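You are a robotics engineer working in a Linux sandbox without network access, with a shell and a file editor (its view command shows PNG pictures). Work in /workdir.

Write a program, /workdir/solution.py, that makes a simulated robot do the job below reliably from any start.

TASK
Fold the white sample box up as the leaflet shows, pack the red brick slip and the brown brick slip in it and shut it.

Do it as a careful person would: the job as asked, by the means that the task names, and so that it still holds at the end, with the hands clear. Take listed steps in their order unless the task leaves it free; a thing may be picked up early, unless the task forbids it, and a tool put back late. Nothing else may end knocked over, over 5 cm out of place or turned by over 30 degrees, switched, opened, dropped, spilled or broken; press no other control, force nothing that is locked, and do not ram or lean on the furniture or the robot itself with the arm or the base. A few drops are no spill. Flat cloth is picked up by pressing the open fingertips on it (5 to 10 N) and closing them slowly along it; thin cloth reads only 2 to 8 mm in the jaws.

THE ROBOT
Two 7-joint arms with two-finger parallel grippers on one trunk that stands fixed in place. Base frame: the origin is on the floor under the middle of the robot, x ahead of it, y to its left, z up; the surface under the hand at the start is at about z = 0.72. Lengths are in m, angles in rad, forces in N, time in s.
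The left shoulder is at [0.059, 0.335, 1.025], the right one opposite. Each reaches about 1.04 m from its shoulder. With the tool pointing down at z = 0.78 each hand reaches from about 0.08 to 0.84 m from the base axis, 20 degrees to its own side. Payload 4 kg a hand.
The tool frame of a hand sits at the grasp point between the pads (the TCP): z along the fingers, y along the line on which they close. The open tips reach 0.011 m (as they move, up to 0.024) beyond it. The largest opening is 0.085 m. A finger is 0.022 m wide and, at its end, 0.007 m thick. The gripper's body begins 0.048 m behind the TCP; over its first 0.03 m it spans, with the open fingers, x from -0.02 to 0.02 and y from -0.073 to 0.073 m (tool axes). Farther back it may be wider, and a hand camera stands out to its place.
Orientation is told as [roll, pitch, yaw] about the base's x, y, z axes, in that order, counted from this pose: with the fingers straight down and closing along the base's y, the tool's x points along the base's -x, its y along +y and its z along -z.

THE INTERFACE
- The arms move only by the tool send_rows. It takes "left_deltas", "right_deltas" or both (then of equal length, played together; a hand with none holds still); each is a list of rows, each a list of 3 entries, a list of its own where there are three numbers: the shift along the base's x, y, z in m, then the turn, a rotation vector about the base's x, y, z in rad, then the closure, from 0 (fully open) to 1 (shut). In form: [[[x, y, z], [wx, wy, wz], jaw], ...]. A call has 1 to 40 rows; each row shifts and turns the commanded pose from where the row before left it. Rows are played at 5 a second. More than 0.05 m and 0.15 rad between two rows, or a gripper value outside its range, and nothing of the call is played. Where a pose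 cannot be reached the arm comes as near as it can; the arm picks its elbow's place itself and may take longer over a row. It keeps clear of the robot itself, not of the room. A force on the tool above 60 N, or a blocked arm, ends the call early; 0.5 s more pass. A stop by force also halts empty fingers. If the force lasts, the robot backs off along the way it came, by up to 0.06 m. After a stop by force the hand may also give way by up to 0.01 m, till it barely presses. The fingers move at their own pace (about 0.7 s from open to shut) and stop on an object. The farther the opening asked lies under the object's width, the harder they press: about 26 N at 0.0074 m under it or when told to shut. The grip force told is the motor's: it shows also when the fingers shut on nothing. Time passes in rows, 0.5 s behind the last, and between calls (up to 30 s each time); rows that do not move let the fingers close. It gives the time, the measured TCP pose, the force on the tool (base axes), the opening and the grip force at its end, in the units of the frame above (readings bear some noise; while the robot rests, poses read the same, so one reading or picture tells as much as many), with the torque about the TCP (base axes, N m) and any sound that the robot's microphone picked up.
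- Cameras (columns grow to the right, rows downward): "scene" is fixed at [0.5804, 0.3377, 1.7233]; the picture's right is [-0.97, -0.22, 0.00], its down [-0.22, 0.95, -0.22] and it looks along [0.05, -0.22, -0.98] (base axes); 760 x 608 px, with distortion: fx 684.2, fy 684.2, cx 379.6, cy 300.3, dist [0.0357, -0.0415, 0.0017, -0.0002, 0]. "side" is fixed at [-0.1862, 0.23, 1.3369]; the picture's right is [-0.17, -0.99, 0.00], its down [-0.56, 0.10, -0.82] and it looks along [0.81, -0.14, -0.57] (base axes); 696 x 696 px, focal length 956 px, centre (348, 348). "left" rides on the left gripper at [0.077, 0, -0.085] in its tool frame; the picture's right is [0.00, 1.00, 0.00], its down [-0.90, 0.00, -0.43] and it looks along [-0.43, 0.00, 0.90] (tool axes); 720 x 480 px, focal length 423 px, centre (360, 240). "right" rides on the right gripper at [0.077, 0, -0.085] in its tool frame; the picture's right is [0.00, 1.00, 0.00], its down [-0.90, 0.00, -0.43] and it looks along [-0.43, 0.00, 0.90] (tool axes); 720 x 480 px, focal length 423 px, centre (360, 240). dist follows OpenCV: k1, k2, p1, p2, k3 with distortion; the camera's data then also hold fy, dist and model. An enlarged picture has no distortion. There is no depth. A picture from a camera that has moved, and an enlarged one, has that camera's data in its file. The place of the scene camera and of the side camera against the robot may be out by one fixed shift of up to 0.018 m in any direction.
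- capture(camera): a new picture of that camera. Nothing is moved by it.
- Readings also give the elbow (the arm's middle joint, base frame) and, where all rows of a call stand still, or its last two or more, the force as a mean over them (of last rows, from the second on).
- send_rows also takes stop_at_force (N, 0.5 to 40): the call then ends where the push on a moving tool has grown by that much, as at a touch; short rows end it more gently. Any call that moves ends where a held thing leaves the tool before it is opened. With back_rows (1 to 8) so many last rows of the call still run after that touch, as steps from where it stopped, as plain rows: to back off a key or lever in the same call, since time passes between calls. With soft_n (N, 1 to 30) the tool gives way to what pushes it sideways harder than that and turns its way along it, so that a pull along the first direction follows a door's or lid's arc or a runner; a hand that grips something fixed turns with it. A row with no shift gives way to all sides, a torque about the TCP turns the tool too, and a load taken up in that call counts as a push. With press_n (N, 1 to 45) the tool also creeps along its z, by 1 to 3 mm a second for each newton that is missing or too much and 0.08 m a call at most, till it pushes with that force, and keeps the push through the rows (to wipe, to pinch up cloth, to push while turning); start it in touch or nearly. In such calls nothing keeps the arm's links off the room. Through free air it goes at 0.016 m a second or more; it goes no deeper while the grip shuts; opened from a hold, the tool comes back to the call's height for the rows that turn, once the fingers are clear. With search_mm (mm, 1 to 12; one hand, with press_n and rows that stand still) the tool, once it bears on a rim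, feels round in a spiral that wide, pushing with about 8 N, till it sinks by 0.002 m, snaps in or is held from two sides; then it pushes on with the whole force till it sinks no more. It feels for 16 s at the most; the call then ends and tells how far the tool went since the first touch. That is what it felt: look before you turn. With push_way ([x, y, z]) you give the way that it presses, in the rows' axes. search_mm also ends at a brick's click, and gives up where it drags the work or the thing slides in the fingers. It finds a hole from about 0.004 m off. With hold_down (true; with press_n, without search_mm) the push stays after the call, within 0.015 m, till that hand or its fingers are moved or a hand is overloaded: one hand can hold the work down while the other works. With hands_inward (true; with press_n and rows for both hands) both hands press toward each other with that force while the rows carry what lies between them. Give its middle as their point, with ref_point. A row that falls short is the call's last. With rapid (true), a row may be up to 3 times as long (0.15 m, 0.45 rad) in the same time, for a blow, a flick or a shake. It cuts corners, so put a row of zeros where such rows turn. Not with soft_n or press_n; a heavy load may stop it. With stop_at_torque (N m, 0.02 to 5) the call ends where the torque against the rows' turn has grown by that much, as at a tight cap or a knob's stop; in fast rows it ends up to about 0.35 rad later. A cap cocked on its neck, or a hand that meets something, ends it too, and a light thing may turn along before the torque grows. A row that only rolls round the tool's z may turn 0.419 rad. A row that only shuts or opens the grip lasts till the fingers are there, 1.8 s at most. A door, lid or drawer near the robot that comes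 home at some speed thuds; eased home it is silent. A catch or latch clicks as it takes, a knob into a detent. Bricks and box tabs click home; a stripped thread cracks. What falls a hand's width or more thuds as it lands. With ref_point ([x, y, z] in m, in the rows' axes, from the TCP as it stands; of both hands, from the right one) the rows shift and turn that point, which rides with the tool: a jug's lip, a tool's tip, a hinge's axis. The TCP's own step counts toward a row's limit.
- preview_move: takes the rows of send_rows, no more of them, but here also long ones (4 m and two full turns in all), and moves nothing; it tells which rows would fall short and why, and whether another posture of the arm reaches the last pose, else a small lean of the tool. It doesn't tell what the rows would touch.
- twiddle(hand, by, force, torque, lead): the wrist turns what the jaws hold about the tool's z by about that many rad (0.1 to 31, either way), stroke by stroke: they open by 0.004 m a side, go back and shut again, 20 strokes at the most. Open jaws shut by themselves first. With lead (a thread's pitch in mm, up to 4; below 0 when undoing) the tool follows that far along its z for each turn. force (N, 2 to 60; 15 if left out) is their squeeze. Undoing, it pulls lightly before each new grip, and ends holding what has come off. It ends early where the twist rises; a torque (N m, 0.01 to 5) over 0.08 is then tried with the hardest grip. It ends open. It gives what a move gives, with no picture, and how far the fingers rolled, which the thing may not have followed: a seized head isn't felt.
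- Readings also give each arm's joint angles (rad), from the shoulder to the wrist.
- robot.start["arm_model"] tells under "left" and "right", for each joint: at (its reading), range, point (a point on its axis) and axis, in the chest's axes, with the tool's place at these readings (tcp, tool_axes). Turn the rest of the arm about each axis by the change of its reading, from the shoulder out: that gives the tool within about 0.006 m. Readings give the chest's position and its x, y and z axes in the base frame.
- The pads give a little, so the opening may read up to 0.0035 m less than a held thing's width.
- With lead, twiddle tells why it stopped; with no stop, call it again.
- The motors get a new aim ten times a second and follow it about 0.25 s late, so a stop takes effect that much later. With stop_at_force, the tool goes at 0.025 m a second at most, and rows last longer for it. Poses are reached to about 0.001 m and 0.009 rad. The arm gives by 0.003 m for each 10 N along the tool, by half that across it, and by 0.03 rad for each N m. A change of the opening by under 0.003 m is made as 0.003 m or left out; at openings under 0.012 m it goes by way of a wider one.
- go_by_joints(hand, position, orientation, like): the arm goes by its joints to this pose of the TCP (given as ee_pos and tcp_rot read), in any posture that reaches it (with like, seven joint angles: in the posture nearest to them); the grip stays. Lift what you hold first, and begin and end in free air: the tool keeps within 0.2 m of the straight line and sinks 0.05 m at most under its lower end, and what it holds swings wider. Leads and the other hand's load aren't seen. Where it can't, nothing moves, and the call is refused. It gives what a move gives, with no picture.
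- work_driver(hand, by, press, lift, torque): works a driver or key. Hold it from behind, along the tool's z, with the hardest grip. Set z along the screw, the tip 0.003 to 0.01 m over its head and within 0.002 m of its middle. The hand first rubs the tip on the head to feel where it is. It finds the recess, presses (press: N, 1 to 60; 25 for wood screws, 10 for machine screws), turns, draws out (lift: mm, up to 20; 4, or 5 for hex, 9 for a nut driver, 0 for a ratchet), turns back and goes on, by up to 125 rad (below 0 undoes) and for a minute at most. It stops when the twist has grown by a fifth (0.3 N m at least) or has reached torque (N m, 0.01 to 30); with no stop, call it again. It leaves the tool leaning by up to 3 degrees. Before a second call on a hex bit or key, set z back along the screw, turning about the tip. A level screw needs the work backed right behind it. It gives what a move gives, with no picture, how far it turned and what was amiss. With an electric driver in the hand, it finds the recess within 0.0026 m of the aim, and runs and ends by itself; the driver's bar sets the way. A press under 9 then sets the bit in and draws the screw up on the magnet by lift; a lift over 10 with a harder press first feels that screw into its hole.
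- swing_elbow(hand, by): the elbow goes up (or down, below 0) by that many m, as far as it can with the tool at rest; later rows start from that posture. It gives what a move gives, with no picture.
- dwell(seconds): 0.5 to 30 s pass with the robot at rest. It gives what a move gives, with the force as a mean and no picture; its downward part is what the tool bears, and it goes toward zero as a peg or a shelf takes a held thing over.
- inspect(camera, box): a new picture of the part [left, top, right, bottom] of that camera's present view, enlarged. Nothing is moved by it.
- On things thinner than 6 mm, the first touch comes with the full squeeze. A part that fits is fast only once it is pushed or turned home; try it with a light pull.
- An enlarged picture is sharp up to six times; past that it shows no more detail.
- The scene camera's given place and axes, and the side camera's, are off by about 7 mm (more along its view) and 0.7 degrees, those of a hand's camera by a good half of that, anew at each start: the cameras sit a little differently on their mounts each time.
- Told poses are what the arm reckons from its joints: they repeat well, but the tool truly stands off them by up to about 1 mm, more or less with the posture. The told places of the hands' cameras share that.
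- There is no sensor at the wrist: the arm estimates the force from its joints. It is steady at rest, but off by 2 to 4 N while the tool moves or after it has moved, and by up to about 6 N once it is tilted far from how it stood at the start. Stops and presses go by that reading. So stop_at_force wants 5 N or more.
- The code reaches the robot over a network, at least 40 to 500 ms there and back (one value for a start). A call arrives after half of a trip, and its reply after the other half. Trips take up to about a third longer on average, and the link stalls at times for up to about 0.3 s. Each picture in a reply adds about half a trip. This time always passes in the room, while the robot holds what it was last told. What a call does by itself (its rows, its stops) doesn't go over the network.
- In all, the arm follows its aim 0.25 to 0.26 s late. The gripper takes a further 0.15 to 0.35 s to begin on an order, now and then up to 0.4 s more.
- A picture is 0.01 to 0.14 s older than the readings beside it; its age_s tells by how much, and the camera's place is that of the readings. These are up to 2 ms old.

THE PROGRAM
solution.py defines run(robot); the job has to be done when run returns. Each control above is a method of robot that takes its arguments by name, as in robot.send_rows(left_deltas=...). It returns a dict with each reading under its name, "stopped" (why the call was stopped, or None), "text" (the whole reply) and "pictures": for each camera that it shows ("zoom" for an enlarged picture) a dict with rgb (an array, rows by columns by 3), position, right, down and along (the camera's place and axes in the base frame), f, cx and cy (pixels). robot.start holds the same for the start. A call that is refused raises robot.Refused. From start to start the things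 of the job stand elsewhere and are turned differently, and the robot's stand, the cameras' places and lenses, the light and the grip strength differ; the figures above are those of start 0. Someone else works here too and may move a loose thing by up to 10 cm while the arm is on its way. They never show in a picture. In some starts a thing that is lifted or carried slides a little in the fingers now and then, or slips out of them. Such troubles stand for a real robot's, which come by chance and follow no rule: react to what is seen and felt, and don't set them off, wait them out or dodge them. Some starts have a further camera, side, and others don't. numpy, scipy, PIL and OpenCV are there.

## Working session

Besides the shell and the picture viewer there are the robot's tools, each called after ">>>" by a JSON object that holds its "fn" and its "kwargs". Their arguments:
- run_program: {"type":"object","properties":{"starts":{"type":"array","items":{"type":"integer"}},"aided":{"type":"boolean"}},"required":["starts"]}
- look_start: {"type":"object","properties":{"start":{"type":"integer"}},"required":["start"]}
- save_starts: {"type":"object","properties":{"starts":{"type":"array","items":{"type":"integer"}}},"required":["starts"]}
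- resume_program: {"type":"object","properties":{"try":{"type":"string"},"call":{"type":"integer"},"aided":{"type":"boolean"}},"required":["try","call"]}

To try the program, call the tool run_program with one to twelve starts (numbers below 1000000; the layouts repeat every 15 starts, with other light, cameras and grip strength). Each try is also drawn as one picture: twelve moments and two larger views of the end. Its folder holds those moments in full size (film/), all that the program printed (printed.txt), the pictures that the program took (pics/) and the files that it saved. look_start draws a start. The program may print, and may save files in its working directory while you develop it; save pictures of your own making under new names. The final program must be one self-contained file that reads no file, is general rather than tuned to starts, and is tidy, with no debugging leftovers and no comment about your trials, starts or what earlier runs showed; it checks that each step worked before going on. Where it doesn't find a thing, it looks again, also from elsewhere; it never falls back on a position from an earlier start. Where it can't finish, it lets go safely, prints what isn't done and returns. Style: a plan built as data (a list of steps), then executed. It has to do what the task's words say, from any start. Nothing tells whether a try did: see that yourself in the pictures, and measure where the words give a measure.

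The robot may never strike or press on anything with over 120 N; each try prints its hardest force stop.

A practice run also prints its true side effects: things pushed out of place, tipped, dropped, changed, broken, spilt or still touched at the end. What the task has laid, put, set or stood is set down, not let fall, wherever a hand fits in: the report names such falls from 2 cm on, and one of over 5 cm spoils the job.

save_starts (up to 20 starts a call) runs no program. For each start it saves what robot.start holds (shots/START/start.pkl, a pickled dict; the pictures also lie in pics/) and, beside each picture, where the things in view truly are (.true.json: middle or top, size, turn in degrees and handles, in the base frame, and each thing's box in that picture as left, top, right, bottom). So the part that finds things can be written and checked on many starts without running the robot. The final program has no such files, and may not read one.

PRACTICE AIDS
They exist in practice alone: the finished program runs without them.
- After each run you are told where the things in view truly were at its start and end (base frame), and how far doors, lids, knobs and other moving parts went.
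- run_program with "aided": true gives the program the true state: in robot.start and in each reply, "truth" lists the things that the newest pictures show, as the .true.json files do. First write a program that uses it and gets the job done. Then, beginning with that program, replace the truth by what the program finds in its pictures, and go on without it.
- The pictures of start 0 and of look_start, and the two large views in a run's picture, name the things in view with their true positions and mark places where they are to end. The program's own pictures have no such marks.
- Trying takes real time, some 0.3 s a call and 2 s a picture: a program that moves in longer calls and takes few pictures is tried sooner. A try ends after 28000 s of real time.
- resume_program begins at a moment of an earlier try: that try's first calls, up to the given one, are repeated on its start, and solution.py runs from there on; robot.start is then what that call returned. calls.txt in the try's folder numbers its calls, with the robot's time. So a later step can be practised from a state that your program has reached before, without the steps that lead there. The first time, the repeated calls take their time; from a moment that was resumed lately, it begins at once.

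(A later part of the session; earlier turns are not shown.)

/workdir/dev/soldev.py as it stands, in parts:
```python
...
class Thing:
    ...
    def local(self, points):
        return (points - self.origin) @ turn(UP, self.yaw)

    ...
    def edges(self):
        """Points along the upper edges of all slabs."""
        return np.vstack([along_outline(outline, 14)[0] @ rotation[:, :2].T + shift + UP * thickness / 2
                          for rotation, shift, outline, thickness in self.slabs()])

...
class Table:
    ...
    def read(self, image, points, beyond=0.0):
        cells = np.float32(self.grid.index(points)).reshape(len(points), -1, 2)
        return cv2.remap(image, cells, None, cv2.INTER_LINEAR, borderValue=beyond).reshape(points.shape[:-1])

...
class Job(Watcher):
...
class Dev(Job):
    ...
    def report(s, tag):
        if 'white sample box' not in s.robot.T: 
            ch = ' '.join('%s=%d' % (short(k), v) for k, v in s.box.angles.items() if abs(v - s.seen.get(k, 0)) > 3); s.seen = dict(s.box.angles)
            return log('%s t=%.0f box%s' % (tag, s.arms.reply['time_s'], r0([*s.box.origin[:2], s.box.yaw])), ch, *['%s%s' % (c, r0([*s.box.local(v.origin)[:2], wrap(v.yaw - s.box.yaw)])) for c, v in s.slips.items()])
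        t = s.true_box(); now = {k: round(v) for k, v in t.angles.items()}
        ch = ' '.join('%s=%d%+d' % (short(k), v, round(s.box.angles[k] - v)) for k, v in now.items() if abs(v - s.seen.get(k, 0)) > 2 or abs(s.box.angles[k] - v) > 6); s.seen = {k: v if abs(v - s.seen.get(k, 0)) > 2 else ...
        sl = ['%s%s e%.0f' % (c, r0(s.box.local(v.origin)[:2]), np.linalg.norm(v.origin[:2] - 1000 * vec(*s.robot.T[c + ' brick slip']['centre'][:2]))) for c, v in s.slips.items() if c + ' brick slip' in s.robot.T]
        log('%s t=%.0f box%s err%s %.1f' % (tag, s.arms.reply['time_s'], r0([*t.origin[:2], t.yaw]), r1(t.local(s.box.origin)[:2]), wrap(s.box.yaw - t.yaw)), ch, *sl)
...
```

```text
truly, at the end (base frame, m): white sample box middle [0.409, 0.046, 0.721], turned -60.0 degrees; red brick slip middle [0.394, 0.079, 0.733], turned -150.0 degrees; white sample box inside top [0.41, 0.047, 0.723], turned -60.0 degrees; brown brick slip middle [0.429, 0.021, 0.733], turned -150.0 degrees; white sample box wall top middle [0.348, 0.01, 0.761], turned to 88.7 degrees (shut 90.0, open 0.0); white sample box right front ear middle [0.377, -0.04, 0.741], turned to 89.5 degrees (shut 90.0, open 0.0); white sample box lid flap middle [0.355, 0.014, 0.743], turned to 85.3 degrees (shut 90.0, open 0.0); white sample box front wall middle [0.345, 0.008, 0.741], turned to 89.2 degrees (shut 90.0, open 0.0); white sample box inner wall middle [0.351, 0.012, 0.741], turned to 90.3 degrees (shut 90.0, open 0.0); white sample box left back ear middle [0.44, 0.133, 0.741], turned to 89.2 degrees (shut 90.0, open 0.0); white sample box lid middle [0.415, 0.049, 0.759], turned to 94.0 degrees (shut 90.0, open 0.0); white sample box right lid wing middle [0.452, -0.018, 0.745], turned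 to 91.4 degrees (shut 90.0, open 0.0); white sample box right side middle [0.45, -0.025, 0.741], turned to 89.5 degrees (shut 90.0, open 0.0); white sample box left front ear middle [0.319, 0.059, 0.741], turned to 89.5 degrees (shut 90.0, open 0.0); white sample box back wall middle [0.474, 0.084, 0.741], turned to 86.8 degrees (shut 90.0, open 0.0); white sample box left lid wing middle [0.374, 0.115, 0.745], turned to 89.7 degrees (shut 90.0, open 0.0)
truly, parts that move: white sample box left side turns from 90 (shut) to 0 (open) degrees: 0 at the start, 0 to 160.7 on the way, 89.4 at the end; white sample box left back ear turns from 90 (shut) to 0 (open) degrees: 0 at the start, -73 to 160.4 on the way, 89.2 at the end; white sample box left front ear turns from 90 (shut) to 0 (open) degrees: 0 at the start, -73.1 to 153.6 on the way, 89.5 at the end; white sample box right front ear turns from 90 (shut) to 0 (open) degrees: 0 at the start, -75.4 to 156.7 on the way, 89.5 at the end; white sample box inner wall turns from 90 (shut) to 0 (open) degrees: 0 at the start, 0 to 125.4 on the way, 90.3 at the end; white sample box back wall turns from 90 (shut) to 0 (open) degrees: -0 at the start, -0.8 to 90.6 on the way, 86.8 at the end; white sample box left lid wing turns from 90 (shut) to 0 (open) degrees: 0 at the start, 0 to 172 on the way, 89.7 at the end; white sample box front wall turns from 90 (shut) to 0 (open) degrees: -0 at the start, -0.1 to 90.7 on the way, 89.2 at the end
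left: []

start 4165: the program ran to its end; ended at 531 s after 247 calls; force stops 0; side effects: none; picture: runs/085_start4165/film.png
truly, at the start (base frame, m): white sample box middle [0.546, 0.098, 0.721], turned -67.0 degrees; red brick slip middle [0.396, -0.067, 0.73], turned 7.0 degrees; white sample box inside top [0.548, 0.099, 0.723], turned -67.0 degrees; brown brick slip middle [0.563, -0.154, 0.73], turned 163.0 degrees; white sample box right front ear middle [0.499, -0.032, 0.721], turned to 0.0 degrees (shut 90.0, open 0.0); white sample box left side middle [0.506, 0.191, 0.721], turned to 0.0 degrees (shut 90.0, open 0.0); white sample box right side middle [0.586, 0.005, 0.721], turned to 0.0 degrees (shut 90.0, open 0.0); white sample box left front ear middle [0.419, 0.153, 0.721], turned to 0.0 degrees (shut 90.0, open 0.0); white sample box left back ear middle [0.592, 0.227, 0.721], turned to 0.0 degrees (shut 90.0, open 0.0); white sample box right back ear middle [0.671, 0.042, 0.721], turned to 0.0 degrees (shut 90.0, open 0.0); leaflet middle [0.86, -0.036, 0.853], turned -127.0 degrees; white sample box left lid wing middle [0.68, 0.255, 0.721], turned to 0.0 degrees (shut 90.0, open 0.0); white sample box front wall middle [0.46, 0.061, 0.721], turned to -0.0 degrees (shut 90.0, open 0.0); white sample box back wall middle [0.632, 0.135, 0.721], turned to -0.0 degrees (shut 90.0, open 0.0); white sample box wall top middle [0.439, 0.052, 0.721], turned to 0.0 degrees (shut 90.0, open 0.0); white sample box inner wall middle [0.418, 0.043, 0.721], turned to 0.0 degrees (shut 90.0, open 0.0)
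truly, at the end (base frame, m): white sample box middle [0.4, 0.016, 0.721], turned -58.0 degrees; red brick slip middle [0.388, 0.053, 0.733], turned 30.0 degrees; white sample box inside top [0.402, 0.017, 0.723], turned -58.0 degrees; brown brick slip middle [0.423, -0.005, 0.733], turned -148.0 degrees; white sample box right lid wing middle [0.443, -0.048, 0.743], turned to 91.1 degrees (shut 90.0, open 0.0); white sample box right side middle [0.443, -0.054, 0.741], turned to 89.3 degrees (shut 90.0, open 0.0); white sample box left back ear middle [0.43, 0.103, 0.741], turned to 89.5 degrees (shut 90.0, open 0.0); white sample box right back ear middle [0.492, 0.002, 0.741], turned to 89.5 degrees (shut 90.0, open 0.0); white sample box lid middle [0.405, 0.018, 0.757], turned to 92.7 degrees (shut 90.0, open 0.0); white sample box back wall middle [0.464, 0.055, 0.741], turned to 90.0 degrees (shut 90.0, open 0.0); white sample box left lid wing middle [0.363, 0.083, 0.743], turned to 89.4 degrees (shut 90.0, open 0.0); white sample box left side middle [0.358, 0.085, 0.741], turned to 89.5 degrees (shut 90.0, open 0.0); white sample box right front ear middle [0.37, -0.07, 0.741], turned to 89.5 degrees (shut 90.0, open 0.0); white sample box wall top middle [0.34, -0.021, 0.761], turned to 89.1 degrees (shut 90.0, open 0.0); white sample box inner wall middle [0.343, -0.019, 0.741], turned to 89.8 degrees (shut 90.0, open 0.0); white sample box lid flap middle [0.346, -0.018, 0.739], turned to 87.5 degrees (shut 90.0, open 0.0)
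truly, parts that move: white sample box right front ear turns from 90 (shut) to 0 (open) degrees: 0 at the start, -78.9 to 149.5 on the way, 89.5 at the end; white sample box left side turns from 90 (shut) to 0 (open) degrees: 0 at the start, 0 to 160.8 on the way, 89.5 at the end; white sample box right side turns from 90 (shut) to 0 (open) degrees: 0 at the start, 0 to 161.4 on the way, 89.3 at the end; white sample box left front ear turns from 90 (shut) to 0 (open) degrees: 0 at the start, -73.7 to 155.8 on the way, 89.5 at the end; white sample box left back ear turns from 90 (shut) to 0 (open) degrees: 0 at the start, -73.7 to 165 on the way, 89.5 at the end; white sample box right back ear turns from 90 (shut) to 0 (open) degrees: 0 at the start, -78.9 to 154.1 on the way, 89.5 at the end; white sample box left lid wing turns from 90 (shut) to 0 (open) degrees: 0 at the start, 0 to 172 on the way, 89.4 at the end; white sample box front wall turns from 90 (shut) to 0 (open) degrees: -0 at the start, -0.2 to 90.7 on the way, 89.2 at the end
left: []

start 4181: the program ran to its end; ended at 589 s after 260 calls; force stops 0; side effects: none; picture: runs/085_start4181/film.png
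truly, at the start (base frame, m): white sample box middle [0.591, 0.161, 0.721], turned -72.0 degrees; red brick slip middle [0.413, 0.035, 0.73], turned -106.0 degrees; white sample box inside top [0.592, 0.161, 0.723], turned -72.0 degrees; brown brick slip middle [0.522, -0.185, 0.73], turned -135.0 degrees; white sample box left side middle [0.559, 0.257, 0.721], turned to 0.0 degrees (shut 90.0, open 0.0); white sample box left front ear middle [0.469, 0.227, 0.721], turned to 0.0 degrees (shut 90.0, open 0.0); white sample box left back ear middle [0.647, 0.286, 0.721], turned to 0.0 degrees (shut 90.0, open 0.0); white sample box front wall middle [0.502, 0.131, 0.721], turned to -0.0 degrees (shut 90.0, open 0.0); white sample box back wall middle [0.68, 0.191, 0.721], turned to -0.0 degrees (shut 90.0, open 0.0); white sample box right front ear middle [0.533, 0.035, 0.721], turned to 0.0 degrees (shut 90.0, open 0.0); white sample box wall top middle [0.48, 0.124, 0.721], turned to 0.0 degrees (shut 90.0, open 0.0); white sample box inner wall middle [0.459, 0.117, 0.721], turned to 0.0 degrees (shut 90.0, open 0.0); white sample box left lid wing middle [0.737, 0.306, 0.721], turned to 0.0 degrees (shut 90.0, open 0.0); white sample box lid middle [0.764, 0.219, 0.721], turned to 0.0 degrees (shut 90.0, open 0.0); white sample box right side middle [0.623, 0.065, 0.721], turned to 0.0 degrees (shut 90.0, open 0.0); white sample box right back ear middle [0.711, 0.095, 0.721], turned to 0.0 degrees (shut 90.0, open 0.0)
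truly, at the end (base frame, m): white sample box middle [0.434, -0.004, 0.721], turned -40.0 degrees; red brick slip middle [0.41, 0.023, 0.733], turned -127.0 degrees; white sample box inside top [0.435, -0.003, 0.723], turned -40.0 degrees; brown brick slip middle [0.461, -0.02, 0.733], turned -130.0 degrees; white sample box wall top middle [0.389, -0.059, 0.761], turned to 86.3 degrees (shut 90.0, open 0.0); white sample box front wall middle [0.387, -0.061, 0.741], turned to 89.2 degrees (shut 90.0, open 0.0); white sample box inner wall middle [0.391, -0.056, 0.742], turned to 92.6 degrees (shut 90.0, open 0.0); white sample box lid flap middle [0.394, -0.053, 0.74], turned to 88.5 degrees (shut 90.0, open 0.0); white sample box left front ear middle [0.345, -0.022, 0.741], turned to 89.5 degrees (shut 90.0, open 0.0); white sample box lid middle [0.437, 0.0, 0.758], turned to 91.8 degrees (shut 90.0, open 0.0); white sample box right front ear middle [0.433, -0.095, 0.741], turned to 89.5 degrees (shut 90.0, open 0.0); white sample box left back ear middle [0.434, 0.089, 0.741], turned to 89.8 degrees (shut 90.0, open 0.0); white sample box left lid wing middle [0.377, 0.047, 0.743], turned to 89.7 degrees (shut 90.0, open 0.0); white sample box left side middle [0.371, 0.048, 0.741], turned to 89.2 degrees (shut 90.0, open 0.0); white sample box back wall middle [0.481, 0.053, 0.741], turned to 90.4 degrees (shut 90.0, open 0.0); white sample box right lid wing middle [0.495, -0.05, 0.743], turned to 92.6 degrees (shut 90.0, open 0.0)
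truly, parts that move: white sample box left side turns from 90 (shut) to 0 (open) degrees: 0 at the start, 0 to 160.9 on the way, 89.2 at the end; white sample box left front ear turns from 90 (shut) to 0 (open) degrees: 0 at the start, -76.8 to 154.3 on the way, 89.5 at the end; white sample box left back ear turns from 90 (shut) to 0 (open) degrees: 0 at the start, -76.8 to 163 on the way, 89.8 at the end; white sample box front wall turns from 90 (shut) to 0 (open) degrees: -0 at the start, -0.2 to 90.7 on the way, 89.2 at the end; white sample box back wall turns from 90 (shut) to 0 (open) degrees: -0 at the start, -0.7 to 90.6 on the way, 90.4 at the end; white sample box right front ear turns from 90 (shut) to 0 (open) degrees: 0 at the start, -78.9 to 150 on the way, 89.5 at the end; white sample box wall top turns from 90 (shut) to 0 (open) degrees: 0 at the start, 0 to 90.9 on the way, 86.3 at the end; white sample box inner wall turns from 90 (shut) to 0 (open) degrees: 0 at the start, 0 to 126.8 on the way, 92.6 at the end
left: []

start 4197: the program ran to its end; ended at 558 s after 269 calls; force stops 0; side effects: none; picture: runs/085_start4197/film.png
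truly, at the start (base frame, m): white sample box middle [0.619, 0.152, 0.721], turned -42.0 degrees; red brick slip middle [0.398, -0.061, 0.73], turned 126.0 degrees; white sample box inside top [0.62, 0.153, 0.723], turned -42.0 degrees; brown brick slip middle [0.542, -0.137, 0.73], turned -84.0 degrees; white sample box left side middle [0.543, 0.219, 0.721], turned to 0.0 degrees (shut 90.0, open 0.0); white sample box left front ear middle [0.481, 0.148, 0.721], turned to 0.0 degrees (shut 90.0, open 0.0); white sample box right front ear middle [0.632, 0.014, 0.721], turned to 0.0 degrees (shut 90.0, open 0.0); white sample box inner wall middle [0.527, 0.048, 0.721], turned to 0.0 degrees (shut 90.0, open 0.0); white sample box left back ear middle [0.605, 0.288, 0.721], turned to 0.0 degrees (shut 90.0, open 0.0); leaflet middle [0.824, -0.151, 0.853], turned -122.0 degrees; white sample box wall top middle [0.542, 0.065, 0.721], turned to 0.0 degrees (shut 90.0, open 0.0); white sample box front wall middle [0.557, 0.082, 0.721], turned to -0.0 degrees (shut 90.0, open 0.0); white sample box left lid wing middle [0.673, 0.351, 0.721], turned to 0.0 degrees (shut 90.0, open 0.0); white sample box back wall middle [0.681, 0.222, 0.721], turned to -0.0 degrees (shut 90.0, open 0.0); white sample box right side middle [0.695, 0.085, 0.721], turned to 0.0 degrees (shut 90.0, open 0.0); white sample box lid middle [0.74, 0.288, 0.721], turned to 0.0 degrees (shut 90.0, open 0.0)
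truly, at the end (base frame, m): white sample box middle [0.468, -0.013, 0.721], turned -43.0 degrees; red brick slip middle [0.445, 0.016, 0.733], turned 46.0 degrees; white sample box inside top [0.469, -0.012, 0.723], turned -43.0 degrees; brown brick slip middle [0.495, -0.031, 0.733], turned 48.0 degrees; white sample box wall top middle [0.42, -0.065, 0.761], turned to 89.5 degrees (shut 90.0, open 0.0); white sample box lid flap middle [0.425, -0.059, 0.744], turned to 85.5 degrees (shut 90.0, open 0.0); white sample box front wall middle [0.417, -0.067, 0.741], turned to 89.2 degrees (shut 90.0, open 0.0); white sample box inner wall middle [0.422, -0.062, 0.741], turned to 89.5 degrees (shut 90.0, open 0.0); white sample box left front ear middle [0.378, -0.026, 0.741], turned to 89.5 degrees (shut 90.0, open 0.0); white sample box right front ear middle [0.462, -0.104, 0.741], turned to 89.5 degrees (shut 90.0, open 0.0); white sample box lid middle [0.473, -0.008, 0.76], turned to 93.8 degrees (shut 90.0, open 0.0); white sample box left back ear middle [0.473, 0.079, 0.741], turned to 89.2 degrees (shut 90.0, open 0.0); white sample box left lid wing middle [0.415, 0.043, 0.745], turned to 89.4 degrees (shut 90.0, open 0.0); white sample box left side middle [0.408, 0.043, 0.741], turned to 89.5 degrees (shut 90.0, open 0.0); white sample box right lid wing middle [0.527, -0.062, 0.745], turned to 91.8 degrees (shut 90.0, open 0.0); white sample box back wall middle [0.519, 0.042, 0.741], turned to 86.8 degrees (shut 90.0, open 0.0)
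truly, parts that move: white sample box left side turns from 90 (shut) to 0 (open) degrees: 0 at the start, 0 to 160.7 on the way, 89.5 at the end; white sample box left front ear turns from 90 (shut) to 0 (open) degrees: 0 at the start, -73.1 to 160 on the way, 89.5 at the end; white sample box right front ear turns from 90 (shut) to 0 (open) degrees: 0 at the start, -66.3 to 150.4 on the way, 89.5 at the end; white sample box inner wall turns from 90 (shut) to 0 (open) degrees: 0 at the start, 0 to 124.2 on the way, 89.5 at the end; white sample box left back ear turns from 90 (shut) to 0 (open) degrees: 0 at the start, -73.1 to 162.6 on the way, 89.2 at the end; white sample box wall top turns from 90 (shut) to 0 (open) degrees: 0 at the start, 0 to 93.6 on the way, 89.5 at the end; white sample box front wall turns from 90 (shut) to 0 (open) degrees: -0 at the start, -0.1 to 90.8 on the way, 89.2 at the end; white sample box left lid wing turns from 90 (shut) to 0 (open) degrees: 0 at the start, 0 to 172 on the way, 89.4 at the end
left: []

start 4213: the program ran to its end; ended at 538 s after 254 calls; force stops 0; side effects: none; picture: runs/085_start4213/film.png
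truly, at the start (base frame, m): white sample box middle [0.587, 0.051, 0.721], turned -97.0 degrees; red brick slip middle [0.362, 0.084, 0.73], turned -149.0 degrees; white sample box inside top [0.589, 0.05, 0.723], turned -97.0 degrees; brown brick slip middle [0.397, -0.133, 0.73], turned -75.0 degrees; white sample box left front ear middle [0.506, 0.163, 0.721], turned to 0.0 degrees (shut 90.0, open 0.0); white sample box left side middle [0.6, 0.151, 0.721], turned to 0.0 degrees (shut 90.0, open 0.0); white sample box left back ear middle [0.692, 0.139, 0.721], turned to 0.0 degrees (shut 90.0, open 0.0); white sample box right side middle [0.574, -0.05, 0.721], turned to 0.0 degrees (shut 90.0, open 0.0); white sample box right front ear middle [0.48, -0.037, 0.721], turned to 0.0 degrees (shut 90.0, open 0.0); leaflet middle [0.73, -0.286, 0.853], turned -164.0 degrees; white sample box front wall middle [0.494, 0.063, 0.721], turned to -0.0 degrees (shut 90.0, open 0.0); white sample box wall top middle [0.471, 0.066, 0.721], turned to 0.0 degrees (shut 90.0, open 0.0); white sample box inner wall middle [0.449, 0.068, 0.721], turned to 0.0 degrees (shut 90.0, open 0.0); white sample box right back ear middle [0.666, -0.061, 0.721], turned to 0.0 degrees (shut 90.0, open 0.0); white sample box back wall middle [0.68, 0.038, 0.721], turned to -0.0 degrees (shut 90.0, open 0.0); white sample box left lid wing middle [0.782, 0.117, 0.721], turned to 0.0 degrees (shut 90.0, open 0.0)
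truly, at the end (base frame, m): white sample box middle [0.403, 0.084, 0.721], turned -92.0 degrees; red brick slip middle [0.412, 0.121, 0.733], turned -3.0 degrees; white sample box inside top [0.405, 0.084, 0.723], turned -92.0 degrees; brown brick slip middle [0.412, 0.054, 0.733], turned -2.0 degrees; white sample box right lid wing middle [0.405, 0.007, 0.745], turned to 89.9 degrees (shut 90.0, open 0.0); white sample box right side middle [0.4, 0.003, 0.741], turned to 89.5 degrees (shut 90.0, open 0.0); white sample box left lid wing middle [0.41, 0.161, 0.745], turned to 90.6 degrees (shut 90.0, open 0.0); white sample box left back ear middle [0.476, 0.141, 0.741], turned to 89.2 degrees (shut 90.0, open 0.0); white sample box left side middle [0.405, 0.166, 0.741], turned to 89.4 degrees (shut 90.0, open 0.0); white sample box right back ear middle [0.472, 0.023, 0.741], turned to 89.2 degrees (shut 90.0, open 0.0); white sample box lid middle [0.41, 0.084, 0.759], turned to 94.1 degrees (shut 90.0, open 0.0); white sample box right front ear middle [0.33, 0.029, 0.741], turned to 89.5 degrees (shut 90.0, open 0.0); white sample box wall top middle [0.332, 0.086, 0.761], turned to 89.2 degrees (shut 90.0, open 0.0); white sample box back wall middle [0.478, 0.082, 0.741], turned to 86.8 degrees (shut 90.0, open 0.0); white sample box lid flap middle [0.34, 0.086, 0.743], turned to 85.2 degrees (shut 90.0, open 0.0); white sample box inner wall middle [0.336, 0.086, 0.741], turned to 89.7 degrees (shut 90.0, open 0.0)
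truly, parts that move: white sample box left front ear turns from 90 (shut) to 0 (open) degrees: 0 at the start, -78.9 to 154.8 on the way, 89.5 at the end; white sample box left side turns from 90 (shut) to 0 (open) degrees: 0 at the start, 0 to 161.4 on the way, 89.4 at the end; white sample box left back ear turns from 90 (shut) to 0 (open) degrees: 0 at the start, -78.9 to 155.7 on the way, 89.2 at the end; white sample box right side turns from 90 (shut) to 0 (open) degrees: 0 at the start, 0 to 160.9 on the way, 89.5 at the end; white sample box right front ear turns from 90 (shut) to 0 (open) degrees: 0 at the start, -76.9 to 154.5 on the way, 89.5 at the end; white sample box front wall turns from 90 (shut) to 0 (open) degrees: -0 at the start, -0.1 to 90.9 on the way, 89.2 at the end; white sample box wall top turns from 90 (shut) to 0 (open) degrees: 0 at the start, 0 to 93.6 on the way, 89.2 at the end; white sample box inner wall turns from 90 (shut) to 0 (open) degrees: 0 at the start, 0 to 124.1 on the way, 89.7 at the end
left: []

start 4229: the program ran to its end; ended at 538 s after 266 calls; force stops 0; side effects: none; picture: runs/085_start4229/film.png
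truly, at the start (base frame, m): white sample box middle [0.623, 0.17, 0.721], turned -52.0 degrees; red brick slip middle [0.441, 0.029, 0.73], turned -149.0 degrees; white sample box inside top [0.625, 0.171, 0.723], turned -52.0 degrees; brown brick slip middle [0.747, -0.057, 0.73], turned 30.0 degrees; white sample box right front ear middle [0.61, 0.032, 0.721], turned to 0.0 degrees (shut 90.0, open 0.0); white sample box left back ear middle [0.635, 0.306, 0.721], turned to 0.0 degrees (shut 90.0, open 0.0); white sample box left side middle [0.561, 0.25, 0.721], turned to 0.0 degrees (shut 90.0, open 0.0); white sample box inner wall middle [0.513, 0.084, 0.721], turned to 0.0 degrees (shut 90.0, open 0.0); white sample box wall top middle [0.531, 0.098, 0.721], turned to 0.0 degrees (shut 90.0, open 0.0); white sample box front wall middle [0.549, 0.112, 0.721], turned to -0.0 degrees (shut 90.0, open 0.0); white sample box left lid wing middle [0.713, 0.356, 0.721], turned to 0.0 degrees (shut 90.0, open 0.0); white sample box left front ear middle [0.486, 0.191, 0.721], turned to 0.0 degrees (shut 90.0, open 0.0); white sample box right side middle [0.685, 0.09, 0.721], turned to 0.0 degrees (shut 90.0, open 0.0); white sample box back wall middle [0.697, 0.227, 0.721], turned to -0.0 degrees (shut 90.0, open 0.0); white sample box lid middle [0.767, 0.282, 0.721], turned to 0.0 degrees (shut 90.0, open 0.0); white sample box lid flap middle [0.834, 0.333, 0.721], turned to 0.0 degrees (shut 90.0, open 0.0)
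truly, at the end (base frame, m): white sample box middle [0.495, 0.016, 0.721], turned -41.0 degrees; red brick slip middle [0.47, 0.041, 0.733], turned -130.0 degrees; white sample box inside top [0.496, 0.017, 0.723], turned -41.0 degrees; brown brick slip middle [0.522, -0.001, 0.733], turned 50.0 degrees; white sample box wall top middle [0.448, -0.038, 0.761], turned to 84.1 degrees (shut 90.0, open 0.0); white sample box lid flap middle [0.454, -0.031, 0.748], turned to 86.9 degrees (shut 90.0, open 0.0); white sample box front wall middle [0.446, -0.04, 0.741], turned to 89.2 degrees (shut 90.0, open 0.0); white sample box inner wall middle [0.451, -0.035, 0.742], turned to 94.8 degrees (shut 90.0, open 0.0); white sample box left front ear middle [0.405, 0.0, 0.741], turned to 89.5 degrees (shut 90.0, open 0.0); white sample box lid middle [0.499, 0.022, 0.762], turned to 92.1 degrees (shut 90.0, open 0.0); white sample box right front ear middle [0.492, -0.075, 0.741], turned to 89.5 degrees (shut 90.0, open 0.0); white sample box left back ear middle [0.496, 0.109, 0.741], turned to 89.2 degrees (shut 90.0, open 0.0); white sample box left lid wing middle [0.439, 0.07, 0.747], turned to 89.4 degrees (shut 90.0, open 0.0); white sample box left side middle [0.433, 0.069, 0.741], turned to 89.2 degrees (shut 90.0, open 0.0); white sample box right lid wing middle [0.555, -0.03, 0.748], turned to 92.3 degrees (shut 90.0, open 0.0); white sample box back wall middle [0.544, 0.073, 0.741], turned to 86.6 degrees (shut 90.0, open 0.0)
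truly, parts that move: white sample box right front ear turns from 90 (shut) to 0 (open) degrees: 0 at the start, -75 to 150.5 on the way, 89.5 at the end; white sample box left back ear turns from 90 (shut) to 0 (open) degrees: 0 at the start, -77.5 to 167.3 on the way, 89.2 at the end; white sample box left side turns from 90 (shut) to 0 (open) degrees: 0 at the start, 0 to 161 on the way, 89.2 at the end; white sample box inner wall turns from 90 (shut) to 0 (open) degrees: 0 at the start, 0 to 124.4 on the way, 94.8 at the end; white sample box wall top turns from 90 (shut) to 0 (open) degrees: 0 at the start, 0 to 89.1 on the way, 84.1 at the end; white sample box front wall turns from 90 (shut) to 0 (open) degrees: -0 at the start, -0.2 to 90.8 on the way, 89.2 at the end; white sample box left lid wing turns from 90 (shut) to 0 (open) degrees: 0 at the start, 0 to 172 on the way, 89.4 at the end; white sample box left front ear turns from 90 (shut) to 0 (open) degrees: 0 at the start, -77.5 to 150.6 on the way, 89.5 at the end
left: []
```

```bash
cd /workdir; for d in runs/085_*; do echo $d $(grep -c '^==' $d/log.txt) carries $(grep -c 'choose grasp' $d/log.txt); grep '!!' $d/log.txt | grep -v 'left: ' | sort -u; grep -E '^==' $d/log.txt | sed 's/ (call.*//' | uniq -d; done; grep -h 'LOOK' runs/085_*/log.txt | grep -o 'wt=[0-9]*' | sort | uniq -c
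```

```text
runs/085_start4069 19 carries 6
runs/085_start4085 20 carries 4
== fold the left side up
runs/085_start4101 20 carries 4
== fold the left lid wing up
runs/085_start4117 20 carries 4
== fold the left side up
runs/085_start4133 19 carries 5
runs/085_start4149 19 carries 5
runs/085_start4165 19 carries 3
runs/085_start4181 19 carries 4
runs/085_start4197 19 carries 4
runs/085_start4213 19 carries 4
runs/085_start4229 19 carries 4
      4 wt=4
      3 wt=5
      3 wt=6
      1 wt=7
     10 wt=84
     10 wt=85
     22 wt=86
     11 wt=87
      1 wt=88
     25 wt=89
     29 wt=90
      5 wt=92
```

```bash
cd /workdir; sed -n '/== fold the left side up/,/== fold the right side/p' runs/085_start4085/log.txt | cut -c1-190; echo; sed -n '/== fold the left side up/,/== fold the right side/p' runs/085_start4117/log.txt | cut -c1-190; echo;  sed -n '/== fold the left lid wing up/,/== fold the lid flap/p' runs/085_start4101/log.txt | cut -c1-190
```

```text
== fold the left side up (call 14)
  choose grasp right [359,36,724,0,0,14] [323,24,720,0,0,-46]
 #15 t=28 travel:1013 l[-390,133,300] F[0,2,-0] w0 r[34,-228,94] F[1,0,0] w66 room 116 
 #17 t=30 grasp:1584 l[-390,133,300] F[0,1,-1] w0 r[35,-231,31] F[2,-1,1] w66  
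 #18 t=32 lower:222 l[-390,133,300] F[0,1,-0] w0 r[35,-231,4] F[1,0,1] w66  
 #19 t=33 grasp:1586 l[-390,133,300] F[0,1,-1] w0 r[35,-231,0] F[1,-1,0] w50  
 #20 t=37 carry:1596 l[-390,133,300] F[0,1,-0] w0 r[28,-265,8] F[0,1,-3] w50  
 ~ locate has_moved good 209 bad 46 shift 0.2
  [23] stopped in row 3 (right hand): the force on the tool changed by as much as was asked; the commanded pose now lies on the row's line, as far along as the tool got
 #23 t=39 lower:222 l[-390,133,300] F[0,1,-0] w0 r[28,-265,0] F[0,0,0] w50  
 #24 t=41 carry:1608 l[-390,133,300] F[0,1,-0] w0 r[28,-266,55] F[2,-1,-1] w66  
  share left [-140,0,2] [0,1,118] hold [25,0,10] [16,-28,-30] room 34
  [25] right hand out of reach, approached as far as the arm can: row 1
 #26 t=47 travel:1013 l[-139,0,95] F[-1,1,-1] w0 r[25,0,104] F[0,0,-3] w0 room 95 
 ~ locate has_moved good 151 bad 23 shift 3.2
 #29 t=49 approach:1164 l[-139,1,12] F[1,1,-2] w0 r[25,0,22] F[0,-1,-2] w0  
 #30 t=51 take_hold:1214 l[-139,1,0] F[-3,-1,6] w0 r[25,0,8] F[4,2,29] w0  
 #31 t=53 raise_flap:1255 l[-131,-1,0] F[-17,0,2] w0 r[25,0,8] F[4,2,29] w0  
 #32 t=55 raise_flap:1258 l[-113,0,22] F[-1,2,-2] w0 r[26,0,8] F[4,1,30] w0  
 #33 t=61 raise_flap:1268 l[-61,-6,3] F[-1,2,8] w0 r[25,0,8] F[4,2,29] w0  
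 #34 t=64 fold_flap:1284 l[-115,0,52] F[-1,1,0] w0 r[25,0,8] F[4,1,30] w0  
 #35 t=66 release:1221 l[-115,0,51] F[-1,0,-0] w0 r[24,0,19] F[-1,-1,-2] w0  
 #36 t=68 travel:1013 l[-146,120,210] F[1,0,-2] w0 r[49,-49,211] F[1,-1,-1] w0 room 86 
 ~ locate look good 215 bad 47 shift 0.9
LOOK t=68 box[547,173,-63] err[-0.6,-1.8] 0.9  brown[255,-95] e1 red[27,-266] e1
== fold the left side up (call 38)
  share left [-140,0,2] [0,1,118] hold [25,0,10] [16,-28,-30] room 34
 #39 t=75 travel:1013 l[-139,0,95] F[0,1,-1] w0 r[26,0,104] F[0,-1,-1] w0 room 85 
 ~ locate has_moved good 150 bad 23 shift 2.9
 #42 t=77 approach:1164 l[-139,1,12] F[1,1,-1] w0 r[25,0,22] F[0,-2,-1] w0  
 #43 t=79 take_hold:1214 l[-139,-1,0] F[-1,-1,7] w0 r[25,0,8] F[2,0,30] w0  
 #44 t=81 raise_flap:1255 l[-131,-2,0] F[-17,0,3] w0 r[25,0,8] F[2,0,30] w0  
 #45 t=83 raise_flap:1258 l[-124,-1,22] F[-17,-1,3] w0 r[26,0,8] F[4,-1,30] w0  ls=34 Y=172
 #46 t=89 raise_flap:1268 l[-65,-1,12] F[-7,4,24] w0 r[25,0,8] F[4,-2,31] w0  ls=160 lfe=-70 lbe=-70
 #47 t=92 fold_flap:1284 l[-116,0,52] F[0,1,-1] w0 r[25,0,8] F[4,-1,31] w0  ls=82 lfe=-37 lbe=-37
 #48 t=94 release:1221 l[-116,0,52] F[1,1,-1] w0 r[25,0,19] F[-1,-2,-2] w0  
 #49 t=98 travel:1013 l[-159,96,209] F[2,1,-0] w0 r[48,-48,211] F[1,0,-1] w0 room 85 
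 ~ locate look good 159 bad 95 shift 0.5
LOOK t=98 box[548,172,-63] err[-0.3,-2.1] 0.9 ls=82+0 lfe=-37-5 lbe=-37+2 brown[253,-95] e1 red[26,-266] e1
== fold the right side up (call 51)

== fold the left side up (call 15)
  choose grasp left [374,22,724,0,0,18] [374,-2,720,0,0,-12]
 #16 t=36 travel:1013 l[-151,-163,94] F[-1,0,1] w66 r[56,-424,291] F[1,3,-1] w0 room 63 
  [17] left hand out of reach, approached as far as the arm can: row 1
 #19 t=38 grasp:1584 l[-148,-165,31] F[-1,0,-1] w66 r[56,-424,291] F[1,3,-2] w0  
 #20 t=40 lower:222 l[-149,-164,3] F[0,0,2] w66 r[56,-424,291] F[1,3,-2] w0  
 #21 t=42 grasp:1586 l[-148,-165,0] F[-2,0,1] w50 r[56,-424,291] F[1,3,-2] w0  
 #22 t=46 carry:1596 l[-144,-186,8] F[0,1,-2] w50 r[56,-424,291] F[1,3,-1] w0  
 ~ locate has_moved good 279 bad 62 shift 0.1
  [25] stopped in row 3 (left hand): the force on the tool changed by as much as was asked; the commanded pose now lies on the row's line, as far along as the tool got
 #25 t=48 lower:222 l[-143,-185,1] F[-2,-1,2] w50 r[56,-424,291] F[1,3,-2] w0  
 #26 t=50 carry:1608 l[-143,-185,55] F[0,0,-1] w66 r[56,-424,291] F[1,3,-1] w0  
  share left [-140,0,2] [6,23,-18] hold [25,0,10] [0,-32,-60] room 39
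  [27] left hand out of reach, approached as far as the arm can: row 1
 #28 t=55 travel:1013 l[-139,0,95] F[-2,-1,0] w0 r[25,1,102] F[2,1,1] w0 room 63 
  [29] left hand out of reach, approached as far as the arm can: row 1
 ~ locate has_moved good 140 bad 51 shift 1.1
 #32 t=59 approach:1164 l[-138,0,15] F[0,1,1] w0 r[26,1,23] F[1,1,0] w0  
 #33 t=61 take_hold:1214 l[-140,0,2] F[0,1,7] w0 r[25,-1,8] F[6,1,29] w0  
 #34 t=63 raise_flap:1255 l[-129,2,2] F[-17,0,3] w0 r[25,0,8] F[6,1,29] w0  
 #35 t=65 raise_flap:1258 l[-109,4,25] F[0,1,-0] w0 r[27,-1,8] F[6,2,28] w0  X=571 Y=127
 #36 t=72 raise_flap:1268 l[-60,2,5] F[1,2,6] w0 r[25,0,8] F[6,2,28] w0  
 #37 t=75 fold_flap:1284 l[-115,1,54] F[0,0,-1] w0 r[25,0,8] F[6,2,28] w0  
 #38 t=76 release:1221 l[-114,0,54] F[0,0,-0] w0 r[24,-1,19] F[1,1,-0] w0  
 #39 t=79 travel:1013 l[-130,119,210] F[-1,2,0] w0 r[-109,-137,211] F[2,2,-2] w0 room 49 
 ~ locate look good 227 bad 17 shift 1.6
LOOK t=79 box[570,127,-18] err[-0.8,-0.6] -0.5  brown[16,-242] e3 red[-147,-183] e1
== fold the left side up (call 41)
  share left [-140,0,2] [7,23,-18] hold [25,0,10] [0,-32,-60] room 39
 #42 t=87 travel:1013 l[-138,0,95] F[-1,0,0] w0 r[25,0,101] F[1,2,-0] w0 room 67 
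 ~ locate has_moved good 135 bad 54 shift 2.7
 #45 t=89 approach:1164 l[-139,0,15] F[0,1,-1] w0 r[25,0,20] F[0,0,-1] w0  
 #46 t=91 take_hold:1214 l[-139,0,2] F[-1,1,6] w0 r[25,0,8] F[6,4,26] w0  
 #47 t=93 raise_flap:1255 l[-129,1,2] F[-18,-1,3] w0 r[25,0,8] F[6,4,28] w0  
 #48 t=95 raise_flap:1258 l[-119,2,24] F[-18,-1,4] w0 r[27,-1,8] F[7,4,27] w0  ls=35 X=573
 #49 t=102 raise_flap:1268 l[-62,0,14] F[-9,0,24] w0 r[25,0,8] F[6,4,28] w0  ls=159 lfe=-70 lbe=-70
 #50 t=105 fold_flap:1284 l[-113,0,55] F[0,0,-1] w0 r[25,0,8] F[6,3,28] w0  ls=82 lfe=-37 lbe=-37
 #51 t=106 release:1221 l[-113,0,54] F[0,0,-1] w0 r[24,0,20] F[1,2,0] w0  
 #52 t=110 travel:1013 l[-130,119,210] F[-1,0,0] w0 r[-107,-138,211] F[3,1,-1] w0 room 48 
 ~ locate look good 255 bad 8 shift 1.3
LOOK t=110 box[573,126,-19] err[-1.6,-0.7] -0.1 ls=82+1 lfe=-37+0 lbe=-37+1 brown[17,-242] e3 red[-147,-185] e1
== fold the right side up (call 54)

== fold the left lid wing up (call 173)
  share left [-126,190,2] [5,8,141] hold [25,170,8] [11,-19,-30] room 35
 #174 t=393 travel:1013 l[-125,189,95] F[2,1,2] w0 r[25,170,101] F[3,0,0] w0 room 70 
  [175] left hand out of reach, approached as far as the arm can: row 1
 ~ locate has_moved good 223 bad 36 shift 0.6
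 #178 t=397 approach:1164 l[-125,189,13] F[1,0,1] w0 r[25,170,20] F[2,-1,1] w0  
 #179 t=399 take_hold:1214 l[-126,190,1] F[0,0,6] w0 r[25,170,6] F[6,0,32] w0  
 #180 t=400 raise_flap:1255 l[-116,192,1] F[-19,0,0] w0 r[28,170,6] F[6,-1,32] w0  A=-40
 #181 t=403 raise_flap:1258 l[-98,193,20] F[0,0,0] w0 r[27,170,6] F[9,-1,31] w0  llw=3
 #182 t=409 raise_flap:1268 l[-69,190,3] F[-1,0,5] w0 r[25,170,6] F[9,-1,31] w0  
 #183 t=412 fold_flap:1284 l[-107,191,43] F[0,-1,-2] w0 r[25,170,6] F[9,-1,32] w0  
 #184 t=414 release:1221 l[-107,191,43] F[0,-1,-2] w0 r[24,170,18] F[0,-2,0] w0  
 #185 t=416 travel:1013 l[-94,227,211] F[1,0,-0] w0 r[64,33,211] F[1,1,1] w0 room 64 
 ~ locate look good 407 bad 44 shift 3.5
LOOK t=416 box[450,-21,-40] err[-1.4,-0.1] -0.3 wt=86-6 llw=4-4 brown[174,-108] e0 red[-147,-49] e2
== fold the left lid wing up (call 187)
  share left [-126,190,2] [5,8,140] hold [25,170,8] [11,-19,-30] room 36
 #188 t=421 travel:1013 l[-125,190,94] F[1,0,-0] w0 r[24,170,101] F[2,-3,1] w0 room 78 
 ~ locate has_moved good 214 bad 33 shift 1.0
 #191 t=423 approach:1164 l[-125,189,13] F[0,0,-0] w0 r[24,170,19] F[2,1,1] w0  
 #192 t=425 take_hold:1214 l[-125,190,1] F[-1,1,6] w0 r[25,169,6] F[4,0,31] w0  
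 #193 t=427 raise_flap:1255 l[-115,192,2] F[-20,2,1] w0 r[28,170,6] F[8,0,30] w0  
 #194 t=429 raise_flap:1258 l[-109,193,19] F[-20,1,6] w0 r[27,170,6] F[10,0,31] w0  llw=40 X=451 A=-42
 #195 t=435 raise_flap:1268 l[-65,189,5] F[2,0,7] w0 r[25,170,6] F[10,0,31] w0  llw=172
 #196 t=439 fold_flap:1284 l[-106,190,42] F[1,0,-1] w0 r[25,170,6] F[10,-1,31] w0  llw=90
 #197 t=440 release:1221 l[-105,190,42] F[1,0,-1] w0 r[25,169,17] F[1,-1,-2] w0  
 #198 t=445 travel:1013 l[-74,244,211] F[0,0,-1] w0 r[-3,-23,212] F[1,-1,-1] w0 room 61 
 ~ locate look good 298 bad 25 shift 3.1
LOOK t=445 box[451,-21,-42] err[0.3,-0.6] 0.7 wt=86-6 llw=90+1 brown[173,-105] e0 red[-149,-52] e2
== fold the lid flap up (call 200)
```

```bash
cd /workdir; cat dev/fuzzb.py; cat dev/fake.py | head -80
```

```text
import sys,time; sys.path.insert(0,'dev'); sys.path.insert(0,'.'); from fake import Fake
import soldev as S, numpy as np
S.OFF=True; V=len(sys.argv)>2
out=[]
S.log=lambda *a:out.append(' '.join(map(str,a)))
class Off(S.Dev):
    def pushing(s,h,p,f): return p
    def view(s,n): return None
    def unwind(s): pass
    def spot_slip(s,*a): return True
    def make_sure(s,c): s.doubtful.discard(c)
    def carry(s,c,g,o):
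        S.Job.carry(s,c,g,o); s.slips[c]=g
    def report(s,t): pass
    def share(s,work,spots,shapes,*a,**k):
        try: return S.Dev.share(s,work,spots,shapes,*a,**k)
        except S.Failed:
            import pickle; pickle.dump((s.box,s.table,dict(s.arms.aim),work,spots,shapes,k),open('v/share_%d.pkl'%seed,'wb')); raise
    def travel(s,*a,**k):
        try: S.Job.travel(s,*a,**k)
        except S.Failed:
            out.append('  travel failed %.0f %s %s'%(s.room,{h:S.r0(np.r_[s.box.local(p[:3]),p[3:]]) for h,p in s.arms.aim.items()},{h:S.r0(np.r_[s.box.local(p[:3]),p[3:]]) for h,p in a[0].items()})); raise
        if s.room<10:
            g={**s.arms.aim}; b={h:S.posture(h,g[h]) for h in S.HANDS}
            out.append('  travel room %.0f %s; at end: between %.0f things %s ease %s'%(s.room,sys._getframe(1).f_code.co_name,S.room_between(b['left'][0],b['right'][0]),S.r0([s.room_from_things(b[h][0]) for h in S.HANDS]),S.r0([b[h][1] for h in S.HANDS])))
S.find_slip=lambda v,c,s,r:(1,s); S.lid_lies_level=lambda v,b:True; S.fit=lambda v,f,b,*a,**k:(b,100,0); S.locate=lambda v,b,w:(b,100,0); S.measure=lambda v,b,w:b
def width(s,h):
    f=sys._getframe(1).f_code.co_name
    return 50 if f in('carry','grasp') else 9 if f in('draw_near','roll_front') else 1000*s.reply[h+'_width']
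S.Arms.width=width; S.Arms.raise_elbows=lambda s,h:setattr(OBJ[0],'room',sys._getframe(1).f_locals.get('room',99)); OBJ=[0]
def survey(s):
    import glob,pickle,cv2
    R=np.random.default_rng(seed); t=s.true_box()
    for f in sorted(glob.glob('runs/*_start*/survey.pkl'))[::-1]:
        if int(f.split('start')[1].split('/')[0])%15==n%15 and int(f[5:8])>=59: T=pickle.load(open(f,'rb'))['table']; break
    else:
        v=S.View(s.cameras['scene'],s.robot.start['pictures']['scene'],s.arms.balls('scene')); S.guess_hues(v)
        _,r=S.find_box(v,t,50,range(-6,7,3)); S.learn_hues(v,r); v.camera.error[3:]+=v.mount[0]@(t.origin-r.origin)
        tb=S.Table(v,t); T=dict(inside=tb.inside,clear=tb.clear,leaflet=vars(tb.leaflet))
    yaw=np.clip(t.yaw+R.uniform(-22,22),-104,-12) if seed>=15 else t.yaw; d=yaw-t.yaw; o=S.vec(R.uniform(535,630),R.uniform(10,185),720) if seed>=15 else t.origin; M=S.turn(S.UP,d)
    go=lambda p:o+M@(p-t.origin)
    s.box=S.Box(o,yaw); s.table=tb=S.Table.__new__(S.Table); tb.grid=g=S.Grid(S.vec(600,50),600,3)
    src=np.float32(g.index((g.points-o)@M+t.origin))
    tb.inside,tb.clear=(cv2.remap(np.float32(T[k]),src,None,cv2.INTER_LINEAR,borderValue=0) for k in('inside','clear'))
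    tb.leaflet=S.Leaflet(go(T['leaflet']['origin']),T['leaflet']['yaw']+d)
    next(s.wide_views()); rim=np.vstack([s.box.outline(k) for k in S.PANELS if k not in('floor','lid')]); s.overlook(rim,235); s.overlook(rim,190,True); s.overlook(rim,60)
    for c in('red','brown'):
        b=s.robot.T.get(c+' brick slip',dict(centre=(.47,-.2),yaw=80))
        for k in range(300):
            sl=S.Slip(go(S.vec(1000*b['centre'][0],1000*b['centre'][1],720))+S.vec(*R.uniform(-25-k/5,25+k/5,2),0),R.uniform(-180,180)); e=sl.edges()
            if tb.read(tb.inside,e).min()>8 and tb.leaflet.distance(e).min()>30 and S.distances(e[:,:2],np.vstack([s.box.edges()]+[x.edges() for x in s.slips.values()])[:,:2]).min()>18 and not s.box.plain(s.box.local(sl.origin)[:2]): break
        s.slips[c]=sl
    out.append('  leaf box%s %s %.0f left %.0f slips %s'%(S.r0([*o[:2],yaw]),S.r0(s.box.local(tb.leaflet.origin)[:2]),S.wrap(tb.leaflet.yaw-yaw+90),tb.read(tb.inside,s.box.at(-100,0)[None])[0]+100,[S.r0(x.origin[:2]) for x in s.slips.values()]))
S.Job.survey=survey; S.TRIES=3
S.print=lambda *a:out.append('!! '+' '.join(map(str,a)))
for seed in eval(sys.argv[1]):
    n=seed%15
    t=time.time(); f=Fake(n); out.clear(); J=OBJ[0]=Off(f); left=S.execute(J,[])
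    for st in S.PLAN:
        if S.execute_steps(J,[st]):
            out.append('!! not done '+st[0])
            J.box.angles.update({k:85 for k in st[3]})
    print(seed,'moves',sum(m for l,c,m,v in J.stat if not l),[(c[0],'M' if m else '-',v) for l,c,m,v in J.stat if l],'STUCK' if any(v<0 for l,c,m,v in J.stat if l) else '',end=' ')
    bad=[l for l in out if l.startswith(('!!','  travel'))]
    if not bad and not V: print(flush=True); continue
    print('\n',seed,'cpu %.0f robot %.0f'%(time.time()-t,f.r['time_s']),'end',S.r0([*J.box.at(0,182)[:2],J.box.yaw]))
    for l in out:
        if V or l.startswith(('!!','  leaf','  travel','  choose make','  choose XX')): print(l,flush=True)
# offline stand-in for the robot: kinematics only, for trying the planner
import pickle, json, glob, numpy as np
from scipy.spatial.transform import Rotation
class Fake:
    hold=0
    class Refused(Exception): pass
    def __init__(s,n):
        s.start=pickle.load(open('/workdir/shots/%d/start.pkl'%n,'rb')); T=[]
        for f in glob.glob('/workdir/shots/%d/pics/*.true.json'%n): t=json.load(open(f)); T+=t if isinstance(t,list) else t['things']
        s.start['truth']=T; s.r={k:v for k,v in s.start.items() if k!='pictures'}; s.r['stopped']=None; s.r['text']='click, click'
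    def capture(s,**k): return s.start
    def send_rows(s,**k):
        s.r=dict(s.r)
        for h in('left','right'):
            for d,w,j in k.get(h+'_deltas',[]):
                s.r[h+'_width']=max(0.085*(1-j),s.hold); assert np.linalg.norm(d)<=0.05 and np.linalg.norm(w)<=0.15,(d,w)
                s.r[h+'_ee_pos']=(np.array(s.r[h+'_ee_pos'])+d).tolist()
                s.r[h+'_tcp_rot']=(Rotation.from_rotvec(w)*Rotation.from_euler('xyz',s.r[h+'_tcp_rot'])).as_euler('xyz').tolist()
        s.r['time_s']+=0.8+0.2*max(len(k.get(h+'_deltas',[])) for h in('left','right'))
        return s.r
```

```bash
cd /workdir; python3 - <<'E'
p='dev/fuzzb.py'; s=open(p).read()
s=s.replace("    def report(s,t): pass\n","""    def report(s,t): pass
    stat=()
    def clear_slips(s,zones,boxes):
        before={c:v.origin.copy() for c,v in s.slips.items()}
        S.Job.clear_slips(s,zones,boxes)
        for c,v in s.slips.items():
            x,y,_=np.moveaxis(np.concatenate([b.local(v.edges()) for b in boxes],-2),-1,0)
            lee=np.min([np.max([abs(x)-w,f-y,y-b],0) for w,f,b in zones],(0,-1))
            s.stat=list(s.stat)+[(zones is S.LID_ZONES,c,np.linalg.norm(v.origin-before[c])>1,round(float(lee)))]
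""")
open(p,'w').write(s)
E
cp solution.py dev/soldev.py; export OMP_NUM_THREADS=1
(python3 dev/fuzzb.py "range(60,200)" > v/fz0.txt 2>&1 &) ; (python3 dev/fuzzb.py "range(200,340)" > v/fz1.txt 2>&1 &); sleep 560; cat v/fz0.txt v/fz1.txt | grep -c moves;  cat v/fz0.txt v/fz1.txt | grep -E 'STUCK|!!' | cut -c1-200 | head -50
```

```text
133
!! fold the right back ear in: the hands find no room
!! crease the back wall: the hands find no room
!! pack the red slip: the jaws could not get hold of the red slip
!! pack the red slip: the jaws could not get hold of the red slip
!! pack the red slip: the jaws could not get hold of the red slip
!! not done pack the red slip
!! push the red slip aside: the jaws could not get hold of the red slip
!! push the red slip aside: the jaws could not get hold of the red slip
!! push the red slip aside: the jaws could not get hold of the red slip
!! not done push the red slip aside
!! leave the red slip in the box: the jaws could not get hold of the red slip
!! leave the red slip in the box: the jaws could not get hold of the red slip
!! leave the red slip in the box: the jaws could not get hold of the red slip
!! not done leave the red slip in the box
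!! fold the right side up: the hands find no room
!! fold the right back ear in: the hands find no room
!! fold the right back ear in: the hands find no room
!! crease the back wall: the hands find no room
126 moves 1 [('r', '-', -72), ('b', '-', 38)] STUCK 
!! fold the right side up: the hands find no room
!! fold the right back ear in: the hands find no room
!! pack the red slip: the jaws could not get hold of the red slip
!! pack the red slip: the jaws could not get hold of the red slip
!! pack the red slip: the jaws could not get hold of the red slip
!! not done pack the red slip
!! push the red slip aside: the jaws could not get hold of the red slip
!! push the red slip aside: the jaws could not get hold of the red slip
!! push the red slip aside: the jaws could not get hold of the red slip
!! not done push the red slip aside
!! pack the brown slip: the hands find no free way
!! pack the brown slip: the hands find no free way
!! roll the front over the ears and lock it: the hands find no room
!! crease the back wall: the hands find no room
```

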